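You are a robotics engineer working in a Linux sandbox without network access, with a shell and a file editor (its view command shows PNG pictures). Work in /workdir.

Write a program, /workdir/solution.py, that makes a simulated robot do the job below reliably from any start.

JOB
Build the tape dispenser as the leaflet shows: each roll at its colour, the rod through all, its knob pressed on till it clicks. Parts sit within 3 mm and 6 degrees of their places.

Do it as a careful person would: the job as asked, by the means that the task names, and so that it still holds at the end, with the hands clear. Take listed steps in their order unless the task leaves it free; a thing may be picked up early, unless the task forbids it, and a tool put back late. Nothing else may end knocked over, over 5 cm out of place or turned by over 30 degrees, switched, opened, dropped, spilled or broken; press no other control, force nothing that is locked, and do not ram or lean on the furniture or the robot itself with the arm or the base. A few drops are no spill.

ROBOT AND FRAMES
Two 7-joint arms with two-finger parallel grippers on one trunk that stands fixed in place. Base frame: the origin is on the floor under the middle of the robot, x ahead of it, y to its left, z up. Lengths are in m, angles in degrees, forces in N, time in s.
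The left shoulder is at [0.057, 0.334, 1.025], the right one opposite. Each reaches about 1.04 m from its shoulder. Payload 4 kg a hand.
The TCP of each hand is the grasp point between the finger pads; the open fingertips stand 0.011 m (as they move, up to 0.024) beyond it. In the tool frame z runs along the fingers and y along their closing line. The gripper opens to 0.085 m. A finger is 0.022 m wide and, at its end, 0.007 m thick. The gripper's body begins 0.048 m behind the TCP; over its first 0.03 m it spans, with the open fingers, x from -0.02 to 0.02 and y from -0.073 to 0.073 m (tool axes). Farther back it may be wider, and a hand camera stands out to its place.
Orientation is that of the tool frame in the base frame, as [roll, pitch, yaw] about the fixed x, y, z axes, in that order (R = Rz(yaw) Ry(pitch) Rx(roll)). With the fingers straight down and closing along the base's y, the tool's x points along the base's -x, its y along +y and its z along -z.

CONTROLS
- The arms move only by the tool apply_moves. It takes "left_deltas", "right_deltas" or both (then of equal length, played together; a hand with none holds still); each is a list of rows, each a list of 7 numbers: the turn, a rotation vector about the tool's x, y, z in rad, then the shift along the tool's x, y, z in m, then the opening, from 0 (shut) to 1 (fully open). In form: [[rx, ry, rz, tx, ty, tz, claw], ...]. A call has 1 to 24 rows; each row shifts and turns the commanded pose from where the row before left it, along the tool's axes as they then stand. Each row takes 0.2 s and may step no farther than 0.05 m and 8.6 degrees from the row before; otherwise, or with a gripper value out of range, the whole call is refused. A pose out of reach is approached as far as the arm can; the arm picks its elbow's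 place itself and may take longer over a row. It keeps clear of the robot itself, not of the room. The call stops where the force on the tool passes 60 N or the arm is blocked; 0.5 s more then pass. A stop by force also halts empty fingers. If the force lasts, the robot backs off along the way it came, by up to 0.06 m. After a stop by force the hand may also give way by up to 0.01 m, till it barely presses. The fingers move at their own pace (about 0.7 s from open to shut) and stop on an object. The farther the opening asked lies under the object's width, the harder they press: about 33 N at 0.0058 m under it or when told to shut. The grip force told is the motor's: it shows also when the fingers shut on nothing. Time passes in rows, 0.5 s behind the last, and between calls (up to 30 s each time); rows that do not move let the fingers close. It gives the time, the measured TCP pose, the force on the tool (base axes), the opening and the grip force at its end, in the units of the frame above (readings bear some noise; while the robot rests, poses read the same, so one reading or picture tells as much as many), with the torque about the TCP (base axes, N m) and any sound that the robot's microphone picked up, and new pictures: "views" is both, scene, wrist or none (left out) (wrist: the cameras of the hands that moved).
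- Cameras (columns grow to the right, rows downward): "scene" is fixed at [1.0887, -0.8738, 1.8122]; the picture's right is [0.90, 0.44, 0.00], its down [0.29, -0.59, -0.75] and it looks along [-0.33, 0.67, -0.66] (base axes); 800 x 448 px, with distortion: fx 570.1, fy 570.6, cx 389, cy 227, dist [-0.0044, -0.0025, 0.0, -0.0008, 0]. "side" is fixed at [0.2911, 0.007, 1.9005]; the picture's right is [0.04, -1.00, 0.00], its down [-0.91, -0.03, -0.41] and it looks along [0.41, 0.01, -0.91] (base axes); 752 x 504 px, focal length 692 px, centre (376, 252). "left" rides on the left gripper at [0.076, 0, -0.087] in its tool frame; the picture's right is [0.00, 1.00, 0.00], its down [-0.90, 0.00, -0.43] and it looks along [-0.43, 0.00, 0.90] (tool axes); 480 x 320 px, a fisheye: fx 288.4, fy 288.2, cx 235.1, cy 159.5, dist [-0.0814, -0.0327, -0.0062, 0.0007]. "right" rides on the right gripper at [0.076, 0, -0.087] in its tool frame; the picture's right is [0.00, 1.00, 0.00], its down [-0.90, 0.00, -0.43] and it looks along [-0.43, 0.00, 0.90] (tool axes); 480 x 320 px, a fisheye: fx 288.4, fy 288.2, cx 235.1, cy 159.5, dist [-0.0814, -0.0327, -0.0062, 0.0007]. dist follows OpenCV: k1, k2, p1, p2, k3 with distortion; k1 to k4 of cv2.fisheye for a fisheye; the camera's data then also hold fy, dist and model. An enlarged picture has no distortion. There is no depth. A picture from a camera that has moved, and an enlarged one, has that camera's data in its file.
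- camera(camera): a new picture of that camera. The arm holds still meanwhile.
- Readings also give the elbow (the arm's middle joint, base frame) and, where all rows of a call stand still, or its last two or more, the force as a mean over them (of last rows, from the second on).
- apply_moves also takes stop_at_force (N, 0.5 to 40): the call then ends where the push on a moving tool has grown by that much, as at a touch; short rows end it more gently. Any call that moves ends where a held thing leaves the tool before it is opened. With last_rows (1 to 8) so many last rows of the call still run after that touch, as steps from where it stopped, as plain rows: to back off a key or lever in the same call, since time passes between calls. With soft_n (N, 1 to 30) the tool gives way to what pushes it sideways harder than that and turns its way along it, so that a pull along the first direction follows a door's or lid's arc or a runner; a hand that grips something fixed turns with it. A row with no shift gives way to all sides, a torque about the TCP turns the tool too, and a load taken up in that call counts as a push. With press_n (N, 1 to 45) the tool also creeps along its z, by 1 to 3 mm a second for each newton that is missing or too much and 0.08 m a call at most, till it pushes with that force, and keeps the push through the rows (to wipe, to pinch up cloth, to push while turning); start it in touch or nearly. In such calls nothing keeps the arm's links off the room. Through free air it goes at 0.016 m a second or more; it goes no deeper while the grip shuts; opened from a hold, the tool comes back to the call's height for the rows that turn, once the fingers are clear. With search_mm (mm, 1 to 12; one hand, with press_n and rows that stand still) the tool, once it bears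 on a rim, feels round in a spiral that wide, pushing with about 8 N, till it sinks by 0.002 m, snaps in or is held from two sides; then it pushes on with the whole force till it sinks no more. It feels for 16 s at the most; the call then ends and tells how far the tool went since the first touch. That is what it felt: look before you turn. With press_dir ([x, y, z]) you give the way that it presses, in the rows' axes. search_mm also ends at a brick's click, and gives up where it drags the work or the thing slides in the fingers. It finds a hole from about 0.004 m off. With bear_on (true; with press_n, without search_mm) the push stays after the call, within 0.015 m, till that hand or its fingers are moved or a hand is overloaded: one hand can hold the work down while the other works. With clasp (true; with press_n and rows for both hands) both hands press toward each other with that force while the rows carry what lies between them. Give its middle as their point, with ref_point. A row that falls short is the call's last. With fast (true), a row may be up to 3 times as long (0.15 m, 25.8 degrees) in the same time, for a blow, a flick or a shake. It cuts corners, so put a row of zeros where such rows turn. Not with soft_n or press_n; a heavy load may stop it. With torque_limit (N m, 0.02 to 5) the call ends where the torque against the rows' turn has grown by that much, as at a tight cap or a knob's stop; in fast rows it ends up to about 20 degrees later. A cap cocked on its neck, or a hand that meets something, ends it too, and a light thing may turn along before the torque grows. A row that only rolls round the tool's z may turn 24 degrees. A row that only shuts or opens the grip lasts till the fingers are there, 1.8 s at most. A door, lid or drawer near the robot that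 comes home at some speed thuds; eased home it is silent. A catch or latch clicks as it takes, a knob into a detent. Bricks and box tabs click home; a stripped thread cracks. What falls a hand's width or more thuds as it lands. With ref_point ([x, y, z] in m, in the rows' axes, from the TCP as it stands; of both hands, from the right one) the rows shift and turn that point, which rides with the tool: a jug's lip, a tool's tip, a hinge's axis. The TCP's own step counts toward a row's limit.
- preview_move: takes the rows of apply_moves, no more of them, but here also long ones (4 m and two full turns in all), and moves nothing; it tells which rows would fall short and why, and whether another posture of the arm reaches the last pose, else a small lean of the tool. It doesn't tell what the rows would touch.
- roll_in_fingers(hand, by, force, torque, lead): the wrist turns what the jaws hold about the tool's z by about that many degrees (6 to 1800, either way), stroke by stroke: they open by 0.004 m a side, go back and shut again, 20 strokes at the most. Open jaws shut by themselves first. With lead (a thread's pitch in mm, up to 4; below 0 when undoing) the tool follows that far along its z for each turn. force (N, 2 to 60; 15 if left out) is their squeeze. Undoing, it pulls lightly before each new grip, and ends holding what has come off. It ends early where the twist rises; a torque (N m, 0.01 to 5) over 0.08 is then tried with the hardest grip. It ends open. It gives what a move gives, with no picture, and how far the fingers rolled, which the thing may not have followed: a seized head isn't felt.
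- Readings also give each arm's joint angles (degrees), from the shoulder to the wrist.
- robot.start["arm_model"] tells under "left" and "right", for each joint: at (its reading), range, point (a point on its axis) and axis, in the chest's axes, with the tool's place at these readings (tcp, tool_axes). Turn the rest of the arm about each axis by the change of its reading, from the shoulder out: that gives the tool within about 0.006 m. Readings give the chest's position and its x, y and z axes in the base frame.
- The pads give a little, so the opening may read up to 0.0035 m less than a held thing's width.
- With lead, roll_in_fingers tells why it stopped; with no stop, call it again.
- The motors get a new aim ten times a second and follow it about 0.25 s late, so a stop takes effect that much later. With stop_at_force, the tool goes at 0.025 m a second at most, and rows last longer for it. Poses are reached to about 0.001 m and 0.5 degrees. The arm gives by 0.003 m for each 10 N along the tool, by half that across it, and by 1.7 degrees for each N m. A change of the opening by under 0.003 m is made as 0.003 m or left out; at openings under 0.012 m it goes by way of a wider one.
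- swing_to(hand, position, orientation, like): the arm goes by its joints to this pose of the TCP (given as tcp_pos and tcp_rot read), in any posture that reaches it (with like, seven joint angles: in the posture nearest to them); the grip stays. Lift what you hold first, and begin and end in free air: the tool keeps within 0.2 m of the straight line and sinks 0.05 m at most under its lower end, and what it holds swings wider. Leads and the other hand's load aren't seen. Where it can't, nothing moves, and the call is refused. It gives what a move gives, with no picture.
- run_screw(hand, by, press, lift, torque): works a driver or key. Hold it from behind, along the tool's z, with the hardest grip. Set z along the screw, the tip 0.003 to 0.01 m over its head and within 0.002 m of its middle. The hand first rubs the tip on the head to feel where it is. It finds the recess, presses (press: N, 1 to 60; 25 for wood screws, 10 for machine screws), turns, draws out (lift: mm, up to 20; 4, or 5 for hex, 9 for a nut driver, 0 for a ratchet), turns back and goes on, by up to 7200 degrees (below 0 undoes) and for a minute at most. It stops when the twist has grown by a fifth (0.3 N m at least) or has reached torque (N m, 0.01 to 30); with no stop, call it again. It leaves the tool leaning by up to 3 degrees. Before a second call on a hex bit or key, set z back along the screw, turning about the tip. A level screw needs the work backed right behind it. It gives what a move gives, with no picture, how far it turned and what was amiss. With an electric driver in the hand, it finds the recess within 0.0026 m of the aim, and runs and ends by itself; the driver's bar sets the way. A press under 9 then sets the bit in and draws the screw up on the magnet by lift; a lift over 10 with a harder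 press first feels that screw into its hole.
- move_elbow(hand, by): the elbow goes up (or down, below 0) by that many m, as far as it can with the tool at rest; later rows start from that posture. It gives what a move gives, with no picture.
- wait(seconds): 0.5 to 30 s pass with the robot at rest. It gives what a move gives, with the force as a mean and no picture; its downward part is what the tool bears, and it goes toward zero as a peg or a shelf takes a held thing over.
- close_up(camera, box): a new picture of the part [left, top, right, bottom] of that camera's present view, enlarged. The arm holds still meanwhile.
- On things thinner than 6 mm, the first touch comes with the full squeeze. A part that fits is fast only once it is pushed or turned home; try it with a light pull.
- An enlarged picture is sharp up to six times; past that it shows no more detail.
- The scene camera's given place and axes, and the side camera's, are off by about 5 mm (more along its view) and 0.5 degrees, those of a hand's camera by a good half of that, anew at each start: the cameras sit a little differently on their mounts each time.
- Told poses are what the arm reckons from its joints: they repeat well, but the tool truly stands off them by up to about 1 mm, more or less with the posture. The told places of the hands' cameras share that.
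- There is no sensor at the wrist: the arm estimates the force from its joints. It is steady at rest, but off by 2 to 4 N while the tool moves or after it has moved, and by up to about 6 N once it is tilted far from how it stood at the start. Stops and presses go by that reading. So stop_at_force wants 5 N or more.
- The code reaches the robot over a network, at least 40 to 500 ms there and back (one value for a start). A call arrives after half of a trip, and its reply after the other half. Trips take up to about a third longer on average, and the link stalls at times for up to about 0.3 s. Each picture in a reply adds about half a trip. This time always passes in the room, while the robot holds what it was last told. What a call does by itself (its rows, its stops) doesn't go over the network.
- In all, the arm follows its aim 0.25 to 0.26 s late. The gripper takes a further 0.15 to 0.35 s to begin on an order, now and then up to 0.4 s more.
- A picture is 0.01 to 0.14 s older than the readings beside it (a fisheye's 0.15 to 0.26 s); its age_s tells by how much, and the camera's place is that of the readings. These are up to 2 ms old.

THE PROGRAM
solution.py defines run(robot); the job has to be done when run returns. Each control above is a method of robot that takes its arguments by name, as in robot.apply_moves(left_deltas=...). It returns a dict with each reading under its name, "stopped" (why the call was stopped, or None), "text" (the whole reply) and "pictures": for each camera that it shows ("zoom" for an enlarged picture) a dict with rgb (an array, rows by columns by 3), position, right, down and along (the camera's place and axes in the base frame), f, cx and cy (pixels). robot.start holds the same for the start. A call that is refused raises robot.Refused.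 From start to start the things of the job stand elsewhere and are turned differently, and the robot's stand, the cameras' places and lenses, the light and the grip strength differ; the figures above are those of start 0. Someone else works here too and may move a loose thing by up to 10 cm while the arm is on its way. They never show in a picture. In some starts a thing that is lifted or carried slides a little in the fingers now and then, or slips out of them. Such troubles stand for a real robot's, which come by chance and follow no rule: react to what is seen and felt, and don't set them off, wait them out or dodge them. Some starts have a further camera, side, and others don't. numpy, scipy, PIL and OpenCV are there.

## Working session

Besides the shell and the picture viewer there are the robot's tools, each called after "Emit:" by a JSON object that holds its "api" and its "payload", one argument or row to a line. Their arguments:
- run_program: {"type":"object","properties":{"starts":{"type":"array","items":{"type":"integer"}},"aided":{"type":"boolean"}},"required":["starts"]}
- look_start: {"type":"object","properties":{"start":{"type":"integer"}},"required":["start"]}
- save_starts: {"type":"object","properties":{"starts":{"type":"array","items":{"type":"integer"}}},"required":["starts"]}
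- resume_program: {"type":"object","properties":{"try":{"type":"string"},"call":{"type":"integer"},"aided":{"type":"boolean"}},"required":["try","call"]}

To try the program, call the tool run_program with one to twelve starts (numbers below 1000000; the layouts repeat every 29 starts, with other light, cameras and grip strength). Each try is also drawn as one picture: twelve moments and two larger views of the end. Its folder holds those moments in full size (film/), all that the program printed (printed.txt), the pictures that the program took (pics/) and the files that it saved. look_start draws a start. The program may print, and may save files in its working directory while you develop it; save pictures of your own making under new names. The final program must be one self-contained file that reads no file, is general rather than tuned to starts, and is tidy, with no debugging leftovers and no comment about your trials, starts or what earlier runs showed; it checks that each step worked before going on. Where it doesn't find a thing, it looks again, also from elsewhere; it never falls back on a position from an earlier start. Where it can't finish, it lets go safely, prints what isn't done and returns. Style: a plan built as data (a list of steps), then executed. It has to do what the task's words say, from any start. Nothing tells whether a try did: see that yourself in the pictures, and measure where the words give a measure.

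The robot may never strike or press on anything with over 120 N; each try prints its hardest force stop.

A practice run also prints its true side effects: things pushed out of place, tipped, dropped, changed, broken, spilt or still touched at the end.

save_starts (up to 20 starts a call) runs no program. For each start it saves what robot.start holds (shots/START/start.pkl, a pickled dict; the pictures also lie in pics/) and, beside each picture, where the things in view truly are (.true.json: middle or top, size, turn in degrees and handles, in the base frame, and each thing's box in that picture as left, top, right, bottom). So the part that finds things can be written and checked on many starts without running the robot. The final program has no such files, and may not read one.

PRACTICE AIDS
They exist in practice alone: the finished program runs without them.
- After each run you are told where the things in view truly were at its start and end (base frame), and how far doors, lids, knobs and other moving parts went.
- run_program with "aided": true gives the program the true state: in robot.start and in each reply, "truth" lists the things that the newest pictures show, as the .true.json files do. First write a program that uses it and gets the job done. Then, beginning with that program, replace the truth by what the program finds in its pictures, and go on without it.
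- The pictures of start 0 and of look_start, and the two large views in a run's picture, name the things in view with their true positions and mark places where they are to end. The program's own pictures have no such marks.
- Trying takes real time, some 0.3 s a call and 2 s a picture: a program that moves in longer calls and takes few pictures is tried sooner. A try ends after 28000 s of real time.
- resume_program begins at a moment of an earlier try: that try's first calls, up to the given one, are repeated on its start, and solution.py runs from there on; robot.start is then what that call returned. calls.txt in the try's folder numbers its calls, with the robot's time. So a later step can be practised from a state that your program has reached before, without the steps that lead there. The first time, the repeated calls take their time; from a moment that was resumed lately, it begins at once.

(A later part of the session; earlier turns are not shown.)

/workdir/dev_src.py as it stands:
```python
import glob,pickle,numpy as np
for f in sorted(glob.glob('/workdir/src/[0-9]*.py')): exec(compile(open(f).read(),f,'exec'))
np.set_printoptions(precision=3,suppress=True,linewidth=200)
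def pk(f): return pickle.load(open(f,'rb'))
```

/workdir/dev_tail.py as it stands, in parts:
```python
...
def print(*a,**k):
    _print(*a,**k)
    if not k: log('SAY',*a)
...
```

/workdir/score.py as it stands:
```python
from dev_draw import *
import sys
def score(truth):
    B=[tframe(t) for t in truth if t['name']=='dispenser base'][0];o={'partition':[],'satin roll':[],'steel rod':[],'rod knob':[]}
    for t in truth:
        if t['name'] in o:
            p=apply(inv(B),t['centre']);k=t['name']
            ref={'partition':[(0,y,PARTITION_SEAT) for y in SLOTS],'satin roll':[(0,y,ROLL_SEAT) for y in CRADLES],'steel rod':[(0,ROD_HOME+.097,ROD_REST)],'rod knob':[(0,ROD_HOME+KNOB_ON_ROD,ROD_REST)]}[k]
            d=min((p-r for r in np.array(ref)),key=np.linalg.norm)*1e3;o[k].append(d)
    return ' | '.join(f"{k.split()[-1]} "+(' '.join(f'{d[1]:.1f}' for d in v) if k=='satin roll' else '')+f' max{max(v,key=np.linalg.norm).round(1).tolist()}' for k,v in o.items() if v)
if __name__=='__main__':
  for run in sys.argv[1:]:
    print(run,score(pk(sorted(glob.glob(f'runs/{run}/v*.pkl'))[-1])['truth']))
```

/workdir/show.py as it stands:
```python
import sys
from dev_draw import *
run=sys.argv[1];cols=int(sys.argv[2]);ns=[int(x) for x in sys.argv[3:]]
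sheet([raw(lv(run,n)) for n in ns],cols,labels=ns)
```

Emit:
{"api": "run_program", "payload": {
  "starts": [29,30,31,32,33,34,35,36,37,38],
  "aided": true
}}

```text
start 29: the program ran to its end; ended at 605 s after 402 calls; force stops 0; side effects: none; picture: runs/029_start29/film.png
truly, at the start (base frame, m): dispenser base middle [0.756, 0.01, 0.752], turned -94.0 degrees; partition middle [0.735, 0.405, 0.771], turned -90.0 degrees; partition middle [0.735, 0.367, 0.771], turned -90.0 degrees; partition middle [0.735, 0.329, 0.771], turned -90.0 degrees; partition middle [0.735, 0.291, 0.771], turned -90.0 degrees; partition middle [0.735, 0.253, 0.771], turned -90.0 degrees; partition middle [0.735, 0.215, 0.771], turned -90.0 degrees; satin roll middle [0.736, -0.313, 0.772], turned -94.0 degrees; satin roll middle [0.748, -0.16, 0.772], turned -94.0 degrees; satin roll middle [0.732, -0.364, 0.772], turned -94.0 degrees; satin roll middle [0.74, -0.262, 0.772], turned -94.0 degrees; satin roll middle [0.744, -0.211, 0.772], turned -94.0 degrees; steel rod middle [0.645, -0.256, 0.758], turned 176.0 degrees; rod knob middle [0.643, 0.264, 0.755], turned 0.0 degrees; partition tray middle [0.7, 0.31, 0.748], turned -90.0 degrees; satin roll tray middle [0.701, -0.259, 0.749], turned -94.0 degrees
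truly, at the end (base frame, m): dispenser base middle [0.76, 0.012, 0.752], turned -94.0 degrees; partition middle [0.754, -0.074, 0.775], turned -94.0 degrees; partition middle [0.756, -0.04, 0.775], turned -94.0 degrees; partition middle [0.759, -0.005, 0.775], turned -94.0 degrees; partition middle [0.761, 0.029, 0.775], turned -94.0 degrees; partition middle [0.764, 0.064, 0.775], turned -94.0 degrees; partition middle [0.766, 0.098, 0.775], turned -94.0 degrees; satin roll middle [0.765, 0.081, 0.782], turned -94.0 degrees; satin roll middle [0.763, 0.046, 0.782], turned -94.0 degrees; satin roll middle [0.76, 0.012, 0.782], turned -94.0 degrees; satin roll middle [0.758, -0.023, 0.782], turned -94.0 degrees; satin roll middle [0.755, -0.058, 0.782], turned -94.0 degrees; steel rod middle [0.758, 0.009, 0.785], turned 176.0 degrees; rod knob middle [0.766, 0.114, 0.785], turned 176.0 degrees; partition tray middle [0.7, 0.31, 0.748], turned -90.0 degrees; satin roll tray middle [0.701, -0.259, 0.749], turned -94.0 degrees
The dispenser is built.

start 30: the program ran to its end; ended at 619 s after 359 calls; force stops 0; side effects: none; picture: runs/029_start30/film.png
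truly, at the start (base frame, m): dispenser base middle [0.721, 0.155, 0.752], turned -87.0 degrees; partition middle [0.712, 0.506, 0.771], turned -89.0 degrees; partition middle [0.712, 0.468, 0.771], turned -89.0 degrees; partition middle [0.713, 0.43, 0.771], turned -89.0 degrees; partition middle [0.713, 0.392, 0.771], turned -89.0 degrees; partition middle [0.713, 0.354, 0.771], turned -89.0 degrees; partition middle [0.714, 0.316, 0.771], turned -89.0 degrees; satin roll middle [0.732, -0.186, 0.772], turned -96.0 degrees; satin roll middle [0.748, -0.034, 0.772], turned -96.0 degrees; satin roll middle [0.727, -0.236, 0.772], turned -96.0 degrees; satin roll middle [0.738, -0.135, 0.772], turned -96.0 degrees; satin roll middle [0.743, -0.084, 0.772], turned -96.0 degrees; steel rod middle [0.643, -0.126, 0.758], turned 174.0 degrees; rod knob middle [0.622, 0.364, 0.755], turned 1.0 degrees; partition tray middle [0.678, 0.411, 0.748], turned -89.0 degrees; yellow t-shirt middle [0.778, -0.506, 0.77], its own corners (two of the hem, then the upper outer ends) [[0.767, -0.474, 0.749], [0.76, -0.5, 0.741], [0.692, -0.564, 0.741], [0.878, -0.479, 0.742]], the middle of its top edge [0.795, -0.55, 0.742], 21% lying open
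truly, at the end (base frame, m): dispenser base middle [0.723, 0.156, 0.752], turned -87.0 degrees; partition middle [0.728, 0.069, 0.775], turned -87.0 degrees; partition middle [0.726, 0.104, 0.775], turned -87.0 degrees; partition middle [0.724, 0.139, 0.775], turned -87.0 degrees; partition middle [0.722, 0.173, 0.775], turned -87.0 degrees; partition middle [0.72, 0.208, 0.775], turned -87.0 degrees; partition middle [0.719, 0.242, 0.775], turned -87.0 degrees; satin roll middle [0.719, 0.224, 0.782], turned -87.0 degrees; satin roll middle [0.721, 0.19, 0.782], turned -87.0 degrees; satin roll middle [0.723, 0.155, 0.782], turned -87.0 degrees; satin roll middle [0.725, 0.122, 0.782], turned -87.0 degrees; satin roll middle [0.727, 0.086, 0.782], turned -87.0 degrees; steel rod middle [0.722, 0.152, 0.785], turned -177.0 degrees; rod knob middle [0.716, 0.258, 0.785], turned 3.0 degrees; partition tray middle [0.678, 0.411, 0.748], turned -89.0 degrees; yellow t-shirt middle [0.778, -0.506, 0.77], its own corners (two of the hem, then the upper outer ends) [[0.767, -0.474, 0.749], [0.76, -0.5, 0.741], [0.692, -0.564, 0.741], [0.878, -0.479, 0.742]], the middle of its top edge [0.795, -0.55, 0.742], 21% lying open
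The dispenser is built.

start 31: the program ran to its end; ended at 530 s after 364 calls; force stops 0; side effects: none; picture: runs/029_start31/film.png
truly, at the start (base frame, m): dispenser base middle [0.775, 0.095, 0.752], turned -85.0 degrees; partition middle [0.705, 0.46, 0.771], turned -93.0 degrees; partition middle [0.703, 0.422, 0.771], turned -93.0 degrees; partition middle [0.701, 0.384, 0.771], turned -93.0 degrees; partition middle [0.699, 0.346, 0.771], turned -93.0 degrees; partition middle [0.697, 0.308, 0.771], turned -93.0 degrees; partition middle [0.695, 0.27, 0.771], turned -93.0 degrees; satin roll middle [0.732, -0.231, 0.772], turned -81.0 degrees; satin roll middle [0.707, -0.08, 0.772], turned -81.0 degrees; satin roll middle [0.741, -0.281, 0.772], turned -81.0 degrees; satin roll middle [0.724, -0.181, 0.772], turned -81.0 degrees; satin roll middle [0.715, -0.13, 0.772], turned -81.0 degrees; steel rod middle [0.63, -0.197, 0.758], turned -171.0 degrees; rod knob middle [0.606, 0.324, 0.755], turned -3.0 degrees; satin roll tray middle [0.686, -0.187, 0.749], turned -81.0 degrees; partition tray middle [0.665, 0.367, 0.748], turned -93.0 degrees
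truly, at the end (base frame, m): dispenser base middle [0.777, 0.096, 0.752], turned -85.0 degrees; partition middle [0.784, 0.01, 0.775], turned -85.0 degrees; partition middle [0.781, 0.044, 0.775], turned -85.0 degrees; partition middle [0.778, 0.079, 0.775], turned -85.0 degrees; partition middle [0.775, 0.113, 0.775], turned -85.0 degrees; partition middle [0.772, 0.147, 0.775], turned -85.0 degrees; partition middle [0.769, 0.182, 0.775], turned -85.0 degrees; satin roll middle [0.77, 0.165, 0.782], turned -85.0 degrees; satin roll middle [0.773, 0.13, 0.782], turned -85.0 degrees; satin roll middle [0.777, 0.096, 0.782], turned -85.0 degrees; satin roll middle [0.78, 0.061, 0.782], turned -85.0 degrees; satin roll middle [0.783, 0.027, 0.782], turned -85.0 degrees; steel rod middle [0.775, 0.093, 0.785], turned -175.0 degrees; rod knob middle [0.766, 0.199, 0.785], turned 6.0 degrees; partition tray middle [0.665, 0.367, 0.748], turned -93.0 degrees; yellow t-shirt middle [0.778, -0.556, 0.77], its own corners (two of the hem, then the upper outer ends) [[0.767, -0.524, 0.749], [0.76, -0.55, 0.741], [0.692, -0.614, 0.741], [0.878, -0.529, 0.742]], the middle of its top edge [0.795, -0.6, 0.742], 21% lying open
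The dispenser is built.

start 32: the program ran to its end; ended at 566 s after 378 calls; force stops 0; side effects: none; picture: runs/029_start32/film.png
truly, at the start (base frame, m): dispenser base middle [0.744, 0.101, 0.752], turned -97.0 degrees; partition middle [0.716, 0.457, 0.771], turned -97.0 degrees; partition middle [0.711, 0.419, 0.771], turned -97.0 degrees; partition middle [0.706, 0.382, 0.771], turned -97.0 degrees; partition middle [0.701, 0.344, 0.771], turned -97.0 degrees; partition middle [0.697, 0.306, 0.771], turned -97.0 degrees; partition middle [0.692, 0.269, 0.771], turned -97.0 degrees; satin roll middle [0.72, -0.226, 0.772], turned -89.0 degrees; satin roll middle [0.719, -0.073, 0.772], turned -89.0 degrees; satin roll middle [0.721, -0.277, 0.772], turned -89.0 degrees; satin roll middle [0.72, -0.175, 0.772], turned -89.0 degrees; satin roll middle [0.719, -0.124, 0.772], turned -89.0 degrees; steel rod middle [0.625, -0.177, 0.758], turned -179.0 degrees; rod knob middle [0.607, 0.329, 0.755], turned -7.0 degrees; partition tray middle [0.669, 0.367, 0.748], turned -97.0 degrees; satin roll tray middle [0.681, -0.176, 0.749], turned -89.0 degrees
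truly, at the end (base frame, m): dispenser base middle [0.748, 0.102, 0.752], turned -97.0 degrees; partition middle [0.738, 0.016, 0.775], turned -97.0 degrees; partition middle [0.742, 0.05, 0.775], turned -97.0 degrees; partition middle [0.746, 0.084, 0.775], turned -97.0 degrees; partition middle [0.75, 0.119, 0.775], turned -97.0 degrees; partition middle [0.754, 0.154, 0.775], turned -97.0 degrees; partition middle [0.758, 0.188, 0.775], turned -97.0 degrees; satin roll middle [0.756, 0.171, 0.782], turned -97.0 degrees; satin roll middle [0.752, 0.136, 0.782], turned -97.0 degrees; satin roll middle [0.748, 0.101, 0.782], turned -97.0 degrees; satin roll middle [0.744, 0.068, 0.782], turned -97.0 degrees; satin roll middle [0.74, 0.033, 0.782], turned -97.0 degrees; steel rod middle [0.747, 0.098, 0.785], turned 173.0 degrees; rod knob middle [0.761, 0.203, 0.785], turned 173.0 degrees; partition tray middle [0.669, 0.366, 0.748], turned -97.0 degrees; yellow t-shirt middle [0.778, -0.556, 0.77], its own corners (two of the hem, then the upper outer ends) [[0.767, -0.524, 0.749], [0.76, -0.55, 0.741], [0.692, -0.614, 0.741], [0.878, -0.529, 0.742]], the middle of its top edge [0.795, -0.6, 0.742], 21% lying open
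knob onto the rod: the knob is not where it was
The dispenser is built.

start 33: the program ran to its end; ended at 682 s after 432 calls; force stops 0; side effects: none; picture: runs/029_start33/film.png
truly, at the start (base frame, m): dispenser base middle [0.77, -0.009, 0.752], turned -80.0 degrees; partition middle [0.735, 0.355, 0.771], turned -90.0 degrees; partition middle [0.735, 0.317, 0.771], turned -90.0 degrees; partition middle [0.735, 0.279, 0.771], turned -90.0 degrees; partition middle [0.735, 0.241, 0.771], turned -90.0 degrees; partition middle [0.735, 0.203, 0.771], turned -90.0 degrees; partition middle [0.735, 0.165, 0.771], turned -90.0 degrees; satin roll middle [0.729, -0.346, 0.772], turned -101.0 degrees; satin roll middle [0.757, -0.196, 0.772], turned -101.0 degrees; satin roll middle [0.72, -0.397, 0.772], turned -101.0 degrees; satin roll middle [0.739, -0.296, 0.772], turned -101.0 degrees; satin roll middle [0.748, -0.246, 0.772], turned -101.0 degrees; steel rod middle [0.645, -0.28, 0.758], turned 169.0 degrees; rod knob middle [0.643, 0.214, 0.755], turned 0.0 degrees; satin roll tray middle [0.701, -0.289, 0.749], turned -101.0 degrees
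truly, at the end (base frame, m): dispenser base middle [0.771, -0.05, 0.752], turned -76.0 degrees; partition middle [0.784, -0.101, 0.775], turned -76.0 degrees; partition middle [0.792, -0.134, 0.775], turned 104.0 degrees; partition middle [0.775, -0.067, 0.775], turned -76.0 degrees; partition middle [0.767, -0.033, 0.775], turned -76.0 degrees; partition middle [0.758, 0.0, 0.775], turned -76.0 degrees; partition middle [0.75, 0.034, 0.775], turned -76.0 degrees; satin roll middle [0.754, 0.017, 0.782], turned -76.0 degrees; satin roll middle [0.763, -0.016, 0.782], turned -76.0 degrees; satin roll middle [0.771, -0.05, 0.782], turned -76.0 degrees; satin roll middle [0.78, -0.083, 0.782], turned -76.0 degrees; satin roll middle [0.788, -0.117, 0.782], turned -76.0 degrees; steel rod middle [0.771, -0.053, 0.785], turned -165.0 degrees; rod knob middle [0.744, 0.05, 0.785], turned 15.0 degrees; satin roll tray middle [0.7, -0.292, 0.749], turned -101.0 degrees; partition tray middle [0.701, 0.26, 0.748], turned -90.0 degrees
partition into slot 5: the partition slipped out of the left hand
The dispenser is built.

start 34: the program ran to its end; ended at 698 s after 379 calls; force stops 0; side effects: none; picture: runs/029_start34/film.png
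truly, at the start (base frame, m): dispenser base middle [0.766, -0.003, 0.752], turned -77.0 degrees; partition middle [0.739, 0.359, 0.771], turned -92.0 degrees; partition middle [0.737, 0.321, 0.771], turned -92.0 degrees; partition middle [0.736, 0.283, 0.771], turned -92.0 degrees; partition middle [0.734, 0.245, 0.771], turned -92.0 degrees; partition middle [0.733, 0.207, 0.771], turned -92.0 degrees; partition middle [0.731, 0.169, 0.771], turned -92.0 degrees; satin roll middle [0.718, -0.332, 0.772], turned -83.0 degrees; satin roll middle [0.698, -0.18, 0.772], turned -83.0 degrees; satin roll middle [0.725, -0.383, 0.772], turned -83.0 degrees; satin roll middle [0.711, -0.281, 0.772], turned -83.0 degrees; satin roll middle [0.705, -0.231, 0.772], turned -83.0 degrees; steel rod middle [0.617, -0.295, 0.758], turned -173.0 degrees; rod knob middle [0.642, 0.221, 0.755], turned -2.0 degrees; satin roll tray middle [0.673, -0.286, 0.749], turned -83.0 degrees
truly, at the end (base frame, m): dispenser base middle [0.766, -0.004, 0.752], turned -77.0 degrees; partition middle [0.785, -0.088, 0.775], turned -77.0 degrees; partition middle [0.778, -0.054, 0.775], turned -77.0 degrees; partition middle [0.77, -0.021, 0.775], turned -77.0 degrees; partition middle [0.763, 0.013, 0.775], turned -77.0 degrees; partition middle [0.755, 0.047, 0.775], turned -77.0 degrees; partition middle [0.747, 0.081, 0.775], turned -77.0 degrees; satin roll middle [0.751, 0.064, 0.782], turned -77.0 degrees; satin roll middle [0.758, 0.03, 0.782], turned -77.0 degrees; satin roll middle [0.766, -0.004, 0.782], turned -77.0 degrees; satin roll middle [0.774, -0.037, 0.782], turned -77.0 degrees; satin roll middle [0.781, -0.072, 0.782], turned -77.0 degrees; steel rod middle [0.766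, -0.007, 0.785], turned -167.0 degrees; rod knob middle [0.742, 0.096, 0.785], turned 13.0 degrees; satin roll tray middle [0.672, -0.287, 0.749], turned -83.0 degrees; partition tray middle [0.7, 0.266, 0.748], turned -92.0 degrees
partition into slot 3: the partition slipped out of the left hand
The dispenser is built.

start 35: the program ran to its end; ended at 586 s after 370 calls; force stops 0; side effects: none; picture: runs/029_start35/film.png
truly, at the start (base frame, m): dispenser base middle [0.776, 0.035, 0.752], turned -95.0 degrees; partition middle [0.773, 0.401, 0.771], turned -93.0 degrees; partition middle [0.771, 0.363, 0.771], turned -93.0 degrees; partition middle [0.769, 0.325, 0.771], turned -93.0 degrees; partition middle [0.767, 0.287, 0.771], turned -93.0 degrees; partition middle [0.765, 0.249, 0.771], turned -93.0 degrees; partition middle [0.762, 0.211, 0.771], turned -93.0 degrees; satin roll middle [0.749, -0.295, 0.772], turned -96.0 degrees; satin roll middle [0.765, -0.143, 0.772], turned -96.0 degrees; satin roll middle [0.743, -0.346, 0.772], turned -96.0 degrees; satin roll middle [0.754, -0.245, 0.772], turned -96.0 degrees; satin roll middle [0.759, -0.194, 0.772], turned -96.0 degrees; steel rod middle [0.659, -0.236, 0.758], turned 174.0 degrees; rod knob middle [0.674, 0.265, 0.755], turned -3.0 degrees; satin roll tray middle [0.716, -0.241, 0.749], turned -96.0 degrees; partition tray middle [0.733, 0.308, 0.748], turned -93.0 degrees
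truly, at the end (base frame, m): dispenser base middle [0.78, 0.036, 0.752], turned -95.0 degrees; partition middle [0.772, -0.05, 0.775], turned -95.0 degrees; partition middle [0.775, -0.015, 0.775], turned -95.0 degrees; partition middle [0.778, 0.019, 0.775], turned -95.0 degrees; partition middle [0.781, 0.053, 0.775], turned -95.0 degrees; partition middle [0.785, 0.088, 0.775], turned -95.0 degrees; partition middle [0.788, 0.122, 0.775], turned -95.0 degrees; satin roll middle [0.786, 0.105, 0.782], turned -95.0 degrees; satin roll middle [0.783, 0.071, 0.782], turned -95.0 degrees; satin roll middle [0.78, 0.036, 0.782], turned -95.0 degrees; satin roll middle [0.777, 0.002, 0.782], turned -95.0 degrees; satin roll middle [0.774, -0.032, 0.782], turned -95.0 degrees; steel rod middle [0.778, 0.033, 0.785], turned 175.0 degrees; rod knob middle [0.788, 0.139, 0.785], turned 175.0 degrees; partition tray middle [0.733, 0.309, 0.748], turned -93.0 degrees; satin roll tray middle [0.714, -0.241, 0.749], turned -96.0 degrees
The dispenser is built.

start 36: the program ran to its end; ended at 587 s after 358 calls; force stops 0; side effects: none; picture: runs/029_start36/film.png
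truly, at the start (base frame, m): dispenser base middle [0.701, -0.009, 0.752], turned -88.0 degrees; partition middle [0.719, 0.349, 0.771], turned -95.0 degrees; partition middle [0.716, 0.312, 0.771], turned -95.0 degrees; partition middle [0.712, 0.274, 0.771], turned -95.0 degrees; partition middle [0.709, 0.236, 0.771], turned -95.0 degrees; partition middle [0.706, 0.198, 0.771], turned -95.0 degrees; partition middle [0.702, 0.16, 0.771], turned -95.0 degrees; satin roll middle [0.712, -0.339, 0.772], turned -97.0 degrees; satin roll middle [0.729, -0.187, 0.772], turned -97.0 degrees; satin roll middle [0.706, -0.39, 0.772], turned -97.0 degrees; satin roll middle [0.717, -0.288, 0.772], turned -97.0 degrees; satin roll middle [0.723, -0.238, 0.772], turned -97.0 degrees; steel rod middle [0.623, -0.279, 0.758], turned 173.0 degrees; rod knob middle [0.615, 0.217, 0.755], turned -5.0 degrees; satin roll tray middle [0.679, -0.284, 0.749], turned -97.0 degrees; partition tray middle [0.676, 0.258, 0.748], turned -95.0 degrees
truly, at the end (base frame, m): dispenser base middle [0.704, -0.009, 0.752], turned -88.0 degrees; partition middle [0.707, -0.096, 0.775], turned -88.0 degrees; partition middle [0.706, -0.061, 0.775], turned -88.0 degrees; partition middle [0.705, -0.027, 0.775], turned -88.0 degrees; partition middle [0.704, 0.008, 0.775], turned -88.0 degrees; partition middle [0.702, 0.042, 0.775], turned -88.0 degrees; partition middle [0.701, 0.077, 0.775], turned -88.0 degrees; satin roll middle [0.702, 0.059, 0.782], turned -88.0 degrees; satin roll middle [0.703, 0.025, 0.782], turned -88.0 degrees; satin roll middle [0.704, -0.01, 0.782], turned -88.0 degrees; satin roll middle [0.706, -0.044, 0.782], turned -88.0 degrees; satin roll middle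 [0.707, -0.078, 0.782], turned -88.0 degrees; steel rod middle [0.703, -0.013, 0.785], turned -178.0 degrees; rod knob middle [0.7, 0.093, 0.785], turned 2.0 degrees; satin roll tray middle [0.678, -0.284, 0.749], turned -97.0 degrees; partition tray middle [0.676, 0.258, 0.748], turned -95.0 degrees
The dispenser is built.

start 37: the program ran to its end; ended at 537 s after 357 calls; force stops 0; side effects: none; picture: runs/029_start37/film.png
truly, at the start (base frame, m): dispenser base middle [0.746, 0.105, 0.752], turned -89.0 degrees; partition middle [0.727, 0.452, 0.771], turned -89.0 degrees; partition middle [0.727, 0.414, 0.771], turned -89.0 degrees; partition middle [0.728, 0.376, 0.771], turned -89.0 degrees; partition middle [0.728, 0.338, 0.771], turned -89.0 degrees; partition middle [0.729, 0.3, 0.771], turned -89.0 degrees; partition middle [0.729, 0.262, 0.771], turned -89.0 degrees; satin roll middle [0.729, -0.242, 0.772], turned -75.0 degrees; satin roll middle [0.69, -0.094, 0.772], turned -75.0 degrees; satin roll middle [0.742, -0.291, 0.772], turned -75.0 degrees; satin roll middle [0.716, -0.193, 0.772], turned -75.0 degrees; satin roll middle [0.703, -0.143, 0.772], turned -75.0 degrees; steel rod middle [0.624, -0.218, 0.758], turned -165.0 degrees; rod knob middle [0.637, 0.31, 0.755], turned 1.0 degrees; satin roll tray middle [0.679, -0.203, 0.749], turned -75.0 degrees
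truly, at the end (base frame, m): dispenser base middle [0.75, 0.106, 0.752], turned -89.0 degrees; partition middle [0.751, 0.019, 0.775], turned -89.0 degrees; partition middle [0.75, 0.054, 0.775], turned -89.0 degrees; partition middle [0.75, 0.088, 0.775], turned -89.0 degrees; partition middle [0.749, 0.123, 0.775], turned -89.0 degrees; partition middle [0.749, 0.158, 0.775], turned -89.0 degrees; partition middle [0.748, 0.192, 0.775], turned -89.0 degrees; satin roll middle [0.748, 0.175, 0.782], turned -89.0 degrees; satin roll middle [0.749, 0.14, 0.782], turned -89.0 degrees; satin roll middle [0.75, 0.105, 0.782], turned -89.0 degrees; satin roll middle [0.75, 0.071, 0.782], turned -89.0 degrees; satin roll middle [0.751, 0.036, 0.782], turned -89.0 degrees; steel rod middle [0.748, 0.103, 0.785], turned -179.0 degrees; rod knob middle [0.746, 0.209, 0.785], turned 1.0 degrees; partition tray middle [0.693, 0.356, 0.748], turned -89.0 degrees; yellow t-shirt middle [0.778, -0.556, 0.77], its own corners (two of the hem, then the upper outer ends) [[0.767, -0.524, 0.749], [0.76, -0.55, 0.741], [0.692, -0.614, 0.741], [0.878, -0.529, 0.742]], the middle of its top edge [0.795, -0.6, 0.742], 21% lying open
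The dispenser is built.

start 38: the program ran to its end; ended at 663 s after 362 calls; force stops 0; side effects: none; picture: runs/029_start38/film.png
truly, at the start (base frame, m): dispenser base middle [0.716, 0.153, 0.752], turned -85.0 degrees; partition middle [0.735, 0.505, 0.771], turned -90.0 degrees; partition middle [0.735, 0.467, 0.771], turned -90.0 degrees; partition middle [0.735, 0.429, 0.771], turned -90.0 degrees; partition middle [0.735, 0.391, 0.771], turned -90.0 degrees; partition middle [0.735, 0.353, 0.771], turned -90.0 degrees; partition middle [0.735, 0.315, 0.771], turned -90.0 degrees; satin roll middle [0.738, -0.184, 0.772], turned -82.0 degrees; satin roll middle [0.715, -0.033, 0.772], turned -82.0 degrees; satin roll middle [0.745, -0.235, 0.772], turned -82.0 degrees; satin roll middle [0.73, -0.134, 0.772], turned -82.0 degrees; satin roll middle [0.723, -0.083, 0.772], turned -82.0 degrees; steel rod middle [0.636, -0.149, 0.758], turned -172.0 degrees; rod knob middle [0.644, 0.364, 0.755], turned 0.0 degrees; partition tray middle [0.7, 0.41, 0.748], turned -90.0 degrees; satin roll tray middle [0.692, -0.139, 0.749], turned -82.0 degrees
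truly, at the end (base frame, m): dispenser base middle [0.719, 0.153, 0.752], turned -84.0 degrees; partition middle [0.727, 0.067, 0.775], turned -84.0 degrees; partition middle [0.723, 0.101, 0.775], turned -84.0 degrees; partition middle [0.72, 0.135, 0.775], turned -85.0 degrees; partition middle [0.717, 0.17, 0.775], turned -85.0 degrees; partition middle [0.714, 0.205, 0.775], turned -85.0 degrees; partition middle [0.71, 0.239, 0.775], turned -84.0 degrees; satin roll middle [0.712, 0.221, 0.782], turned -84.0 degrees; satin roll middle [0.715, 0.187, 0.782], turned -84.0 degrees; satin roll middle [0.719, 0.153, 0.782], turned -84.0 degrees; satin roll middle [0.722, 0.118, 0.782], turned -84.0 degrees; satin roll middle [0.725, 0.083, 0.782], turned -84.0 degrees; steel rod middle [0.718, 0.148, 0.785], turned -174.0 degrees; rod knob middle [0.708, 0.254, 0.785], turned 5.0 degrees; partition tray middle [0.7, 0.41, 0.748], turned -90.0 degrees; yellow t-shirt middle [0.778, -0.506, 0.77], its own corners (two of the hem, then the upper outer ends) [[0.767, -0.474, 0.749], [0.76, -0.5, 0.741], [0.692, -0.564, 0.741], [0.878, -0.479, 0.742]], the middle of its top edge [0.795, -0.55, 0.742], 21% lying open
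The dispenser is built.
```

```bash
cd /workdir && python score.py 029_start{29,30,31,32,33,34,35,36,37,38}; cat > t_trace.py <<'E'
from dev_draw import *
import sys
run,name=sys.argv[1:3];last=None
for f in sorted(glob.glob(f'runs/{run}/v*.pkl')):
    ts=[t for t in pk(f)['truth'] if t['name']==name]
    if ts:
        c=np.r_[np.array(ts[0]['centre'])*1e3,ts[0]['yaw']]
        if last is None or np.abs(c-last).max()>1.5: print(f[-8:-4],c.round(1));last=c
E
python t_trace.py 029_start33 'dispenser base'; grep -n -E "STEP|SAY|track_base" runs/029_start33/log.txt | cut -c1-150 | head -30
```

```text
029_start29 partition  max[0.0, 0.5, 0.0] | roll -0.2 -0.6 0.0 -0.4 -0.8 max[0.6, -0.6, 0.0] | rod  max[-1.8, -0.4, 0.0] | knob  max[-1.1, -1.1, 0.0]
029_start30 partition  max[0.5, -0.7, 0.0] | roll -1.3 -0.6 -1.0 0.6 -0.7 max[-0.4, -1.3, 0.0] | rod  max[-1.2, -1.2, 0.0] | knob  max[-1.7, -1.0, 0.0]
029_start31 partition  max[-0.5, -0.8, 0.0] | roll -0.1 -0.5 0.0 -0.4 0.1 max[-1.0, -0.5, 0.0] | rod  max[-2.3, -0.1, 0.0] | knob  max[-2.0, 0.3, 0.0]
029_start32 partition  max[0.2, -0.8, 0.0] | roll 0.1 -0.5 -1.0 0.5 -0.1 max[0.1, -1.0, 0.0] | rod  max[-0.5, -1.3, 0.0] | knob  max[0.6, -1.4, 0.0]
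029_start33 partition  max[-0.5, -0.4, 0.0] | roll -0.3 0.2 0.0 0.5 0.3 max[0.7, 0.5, 0.0] | rod  max[-0.7, -0.2, 0.0] | knob  max[-2.0, 0.3, 0.0]
029_start34 partition  max[0.9, -0.1, 0.0] | roll 0.2 0.2 0.0 0.7 -0.2 max[0.4, 0.7, 0.0] | rod  max[-0.7, -0.2, 0.0] | knob  max[-0.9, -0.4, 0.0]
029_start35 partition  max[-0.5, 0.8, 0.0] | roll -0.1 0.4 0.0 0.6 1.1 max[-0.1, 1.1, 0.0] | rod  max[-1.7, -0.4, 0.0] | knob  max[-1.0, 0.1, 0.0]
029_start36 partition  max[-0.2, -1.0, 0.0] | roll -1.4 -0.7 -1.0 -0.3 0.3 max[0.4, -1.4, 0.0] | rod  max[-1.1, -1.2, 0.0] | knob  max[-0.4, -1.2, 0.0]
029_start37 partition  max[-0.9, 0.1, 0.0] | roll -0.4 -0.7 -1.0 -0.3 -0.6 max[-0.0, -1.0, 0.0] | rod  max[-2.1, -0.2, 0.0] | knob  max[-2.2, -0.2, 0.0]
029_start38 partition  max[-1.5, -0.1, 0.0] | roll -1.0 -0.5 0.0 -0.4 -0.8 max[-1.3, -0.8, 0.0] | rod  max[-1.5, -2.1, 0.0] | knob  max[-0.4, -1.7, 0.0]
v001 [770.  -9. 752. -80.]
v061 [771. -50. 752. -75.]
1:STEP #0 find the parts
108:STEP #80 partition into slot 1
118:  #90 f35 v[41] track_base base 0.94/0.87/403 d [ 0.2  0.2 -0.5  0.   0.   0. ] err [-0.4 -0.2 -0.3] yaw -0.2 tilt 0
132:STEP #98 partition into slot 2
142:  #108 f45 v[46] track_base base 0.97/0.91/486 d [ 0.2 -0.   0.5  0.   0.   0. ] err [-0.2 -0.2  0.2] yaw -0.2 tilt 0
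156:STEP #116 partition into slot 3
166:  #126 f55 v[51] track_base base 0.97/0.90/521 d [ 0.5 -0.1 -0.2  0.   0.  -0.1] err [0.3 0.7 0. ] yaw -0.2 tilt 0
180:STEP #134 partition into slot 4
190:  #144 f65 v[56] track_base base 0.90/0.83/435 d [ 0.  -0.4  0.2  0.   0.  -0.1] err [0.4 0.3 0.2] yaw -0.3 tilt 0
204:STEP #152 partition into slot 5
214:SAY partition into slot 5: the partition slipped out of the left hand
243:  #185 f83 v[70] track_base base 0.12/0.06/56 d [ 2.3  1.9 -0.7  0.   0.  -1.8] err [ 1.4 42.6 -0.5] yaw -7.2 tilt 0
253:  #191 f88 v[73] track_base base 0.93/0.84/427 d [ 0.2  0.1 -0.4  0.   0.   0. ] err [ 0.   0.2 -0.1] yaw 0.3 tilt 0
267:STEP #199 partition into slot 6
300:  #222 f112 v[82] track_base base 0.98/0.96/385 d [-0.9 -0.2  0.1  0.   0.  -0.1] err [ 0.2 -0.3  0. ] yaw 0.1 tilt 0
314:STEP #230 roll onto mark 1
324:  #240 f122 v[87] track_base base 0.84/0.71/357 d [-0.1 -0.4  0.2  0.   0.  -0.1] err [ 0.2 -0.7  0.3] yaw 0.0 tilt 0
338:STEP #248 roll onto mark 2
348:  #258 f132 v[92] track_base base 0.97/0.90/441 d [ 0.1  0.3  0.1  0.   0.  -0. ] err [ 0.3 -0.4  0.4] yaw -0.0 tilt 0
362:STEP #266 roll onto mark 3
372:  #276 f142 v[97] track_base base 0.94/0.87/419 d [-0.1  0.   0.1  0.   0.   0.1] err [ 0.1 -0.4  0.5] yaw 0.1 tilt 0
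386:STEP #284 roll onto mark 4
396:  #294 f152 v[102] track_base base 0.97/0.91/434 d [ 0.1  0.3 -0.2  0.   0.  -0. ] err [ 0.2 -0.1  0.3] yaw 0.0 tilt 0
410:STEP #302 roll onto mark 5
420:  #312 f162 v[107] track_base base 0.96/0.94/385 d [ 0.2 -0.1  0.4  0.   0.   0.1] err [ 0.4 -0.1  0.7] yaw 0.1 tilt 0
434:STEP #320 rod through all
446:  #332 f172 v[112] track_base base 0.97/0.90/454 d [-0.1  0.1 -0.2  0.   0.  -0.1] err [ 0.2 -0.1  0.4] yaw -0.0 tilt 0
457:  #343 f177 v[119] track_base base 0.96/0.89/451 d [-0.  -0.3 -0.2  0.   0.   0. ] err [ 0.3 -0.4  0.2] yaw -0.0 tilt 0
459:  #345 f178 v[120] track_base base 0.97/0.89/453 d [ 0.   0.1 -0.   0.   0.   0. ] err [ 0.3 -0.3  0.2] yaw -0.0 tilt 0
461:  #347 f179 v[121] track_base base 0.96/0.89/452 d [-0.  -0.1 -0.   0.   0.  -0. ] err [ 0.3 -0.4  0.2] yaw -0.0 tilt 0
```

```bash
cd /workdir && sed -n '196,243p' runs/029_start33/log.txt | cut -c1-190; python show.py 029_start33 3 57 58 59 60 61 62
```

```text
  #145 f71 v[57] track_load partition 0.90/0.04/76 d [ 0.1 -0.  16.4  0.  -1.1  0. ] err [ 0.4 -0.8 -0.6] yaw -0.1 tilt 1
    #146 t247.6 apply l p [766.7 -27.3 877.2] F [-1.8, 1.3, 1.6] w 0.006 q [ 42  63  25  42  -3  55 -43]
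    #147 t249.3 apply l p [766.4 -28.2 825.1] F [-0.5, 2.3, 1.0] w 0.006 q [ 43  66  25  47  -3  48 -44]
    #148 t251.2 feel l p [766.8 -28.4 801.6] F [-2.4, 0.6, 2.3] w 0.006 q [ 43  68  25  47  -3  46 -45]
    #149 t253.2 apply l p [766.8 -28.3 800.9] F [-2.2, 0.8, 1.2] w 0.014 q [ 43  68  25  47  -3  47 -45]
    #150 t254.8 apply l p [766.5 -28.5 850. ] F [-1.3, 2.6, 1.2] w 0.014 q [ 42  64  25  44  -3  52 -44]
    #151 t256.2 apply l p [766.6 -28.5 850.3] F [-1.3, 2.6, 1.2] w 0.06 q [ 42  64  25  44  -3  52 -44]
  #152 f72 v[58] offset partition 0.98/0.90/143 d [ 0.1 -0.4 -0.2  0.2 -0.7  0.3] err [ 0.5 -0.2  0. ] yaw -0.1 tilt 0
STEP #152 partition into slot 5
    #153 t259.5 apply l p [728.  319.6 851.5] F [-0.8, 1.4, 0.7] w 0.024 q [ 3 42  2 96  4  7 -8]
  #154 f73 v[59] pick_up partition 1.00/1.00/146 d [-1.8 -3.1 -0.2  0.1 -0.7 -1.6] err [ 0.1 -0.3 -0.2] yaw 0.1 tilt 0
    #155 t261.1 apply l p [726.  316.9 841. ] F [0.6, 0.2, 0.2] w 0.024 q [ 2 43  1 98  5  4 -6]
    #156 t263.7 feel l p [725.2 317.1 796. ] F [-0.4, 0.8, 1.1] w 0.024 q [ 2 48  1 99  5 -2 -6]
  #157 f74 v[60] has_stayed partition 0.99/0.74/153 d [-0.4  0.   0.   0.1  0.7 -0.1] err [-0.2 -0.3 -0.2] yaw -0.1 tilt 0
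    #158 t265.2 apply l p [726.1 316.9 796.1] F [0.6, 2.3, 1.8] w 0.006 q [ 3 48  2 98  5 -2 -6]
    #159 t266.8 apply l p [726.  316.7 821.7] F [-0.1, 0.0, 1.1] w 0.006 q [ 2 45  1 98  5  2 -6]
    #160 t268.7 apply l p [725.8 316.5 877.2] F [-1.9, -0.6, -1.4] w 0.006 q [ 2 39  0 96  5  9 -6]
    #161 t271.5 apply l p [682.1 -76.4 877.1] F [-1.8, 1.5, 0.4] w 0.0 q [ 60  58  36  63  -4  43 -52] stopped in row 11 (left hand): the held thing left the tool; the commanded pose is now 
SAY partition into slot 5: the partition slipped out of the left hand
  state 1
    #162 t274.8 apply l p [659.4 317.7 923. ] F [-2.2, 0.8, 2.3] w 0.0 q [ 6 31  7 95 -7 30  4]
  #163 search v[61] partition 1.4s 0.12 [605 328 748  46 -80 -97] err [-130.2  -26.8  -2| 0.12 [590 310 768 -72 -15  60] err [-145.4  -44.6   -|
    #164 t278.0 apply l p [604.6 281.  922.9] F [-0.2, 0.8, 0.0] w 0.0 q [ 14  25  10 105  -4  26  -2]
  #165 search v[62] partition 1.5s 0.84 [627 -78 748 -78 -55  55] err [1.3 4.8 4.8] yaw | 0.83 [628 -58 764  79  56  58] err [ 1.5 25.2 21.3] y|
    #166 t283.1 apply l p [553.8 -76.9 890. ] F [1.0, 0.5, 0.3] w 0.0 q [ 64  43  27  82   0  39 -47]
    #168 t285.3 apply l p [568.8  53.1 850.3] F [-2.6, -0.1, -0.4] w 0.0 q [ 50  38  22  99   0  26 -34]
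    #170 t287.5 apply l p [539.1 -77.3 848.6] F [-1.7, 2.0, -0.2] w 0.0 q [ 84  52  47  98   0  15 -60]
    #172 t289.8 apply l p [ 568.2 -206.7  850.2] F [-0.9, 1.8, 0.4] w 0.0 q [ 64  61  28  50  -7  57 -50]
    #174 t292.0 apply l p [599.7 -77.9 850.4] F [-1.7, -1.0, 0.2] w 0.0 q [ 43  60  17  46 -14  74 -31]
  #175 search v[63, 64, 65, 66, 67] partition 5.1s 0.96 [627 -83 743 -60  83 -83] err [1.2 0.  0.4] yaw | 0.69 [622 -81 757  49  35  65] err [-3.9  2.1 14.3] y|
  #175 f75 v[63, 64, 65, 66, 67] best_fit partition 0.94/0.77/161 d [ 0.1  0.8 -0.9  0.2  0.4  0.5] err [ 0.4  0.2 -0.5] yaw -40.2 tilt 90
  #175 f76 v[63, 64, 65, 66, 67] best_fit partition 0.94/0.77/161 d [ -0.4 -14.9  -4.2  33.5  -0.8   0.4] err [ 0.4  0.2 -0.4] yaw -42.8 tilt 90
  #175 f77 v[63, 64, 65, 66, 67] best_fit partition 0.44/0.05/75 d [ 2.7 -1.6  0.3  3.   0.3 -0.4] err [10.6  5.  -0.2] yaw -81.8 tilt 90
  #175 f78 v[63, 64, 65, 66, 67] best_fit partition 0.93/0.75/161 d [-4.6  5.3 -0.6  1.3  0.3 -1.2] err [ 0.4  0.2 -0.4] yaw -40.3 tilt 90
  #175 f79 v[63, 64, 65, 66, 67] best_fit partition 0.94/0.77/161 d [ 0.1  2.5 -0.9 -0.4  0.4  0.5] err [ 0.4  0.2 -0.5] yaw -39.6 tilt 90
  #175 f80 v[63, 64, 65, 66, 67] best_fit partition 0.93/0.76/161 d [-0.  0. -0. -0. -0.  0.] err [ 0.4  0.2 -0.4] yaw -39.3 tilt 90
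  hole 2.02
  hole 0.06
    #176 t302.0 apply l p [728.3 358.5 850.5] F [-1.5, -0.3, 1.5] w 0.024 q [ -4  42   0  96 -11   7  13]
  #177 f81 v[68] pick_up partition 1.00/1.00/94 d [-2.5 -3.6 -0.6 -0.1 -0.6 -0.6] err [-0.1 -0.2 -0.6] yaw 0.1 tilt 0
    #178 t303.7 apply l p [725.6 354.5 840.3] F [-1.9, 1.0, 0.6] w 0.024 q [ -4  43  -1  98 -11   4  14]
    #179 t306.3 feel l p [725.4 354.9 794.3] F [-1.3, 0.2, 1.4] w 0.024 q [ -5  48  -3  98 -10  -2  14]
  #180 f82 v[69] has_stayed partition 0.99/0.85/153 d [ 0.1  0.2  0.1  0.1  0.3 -0.1] err [ 0.1 -0.  -0.5] yaw -0.1 tilt 0
    #181 t307.9 apply l p [725.4 354.9 794.4] F [-0.3, 0.0, 1.6] w 0.006 q [ -6  48  -4  99 -10  -2  14]
    #182 t309.6 apply l p [725.5 355.5 820.1] F [-1.7, 0.6, -2.1] w 0.006 q [ -5  45  -3  98 -10   1  14]
    #183 t311.4 apply l p [725.5 355.2 877.4] F [-1.5, 1.6, -0.5] w 0.006 q [ -4  39  -1  96 -10   9  13]
    #184 t315.0 apply l p [681.2 -78.4 876.8] F [-1.3, 0.7, 1.3] w 0.006 q [ 64  60  48  63 -18  44 -43]
  #185 f83 v[70] track_base base 0.12/0.06/56 d [ 2.3  1.9 -0.7  0.   0.  -1.8] err [ 1.4 42.6 -0.5] yaw -7.2 tilt 0
```

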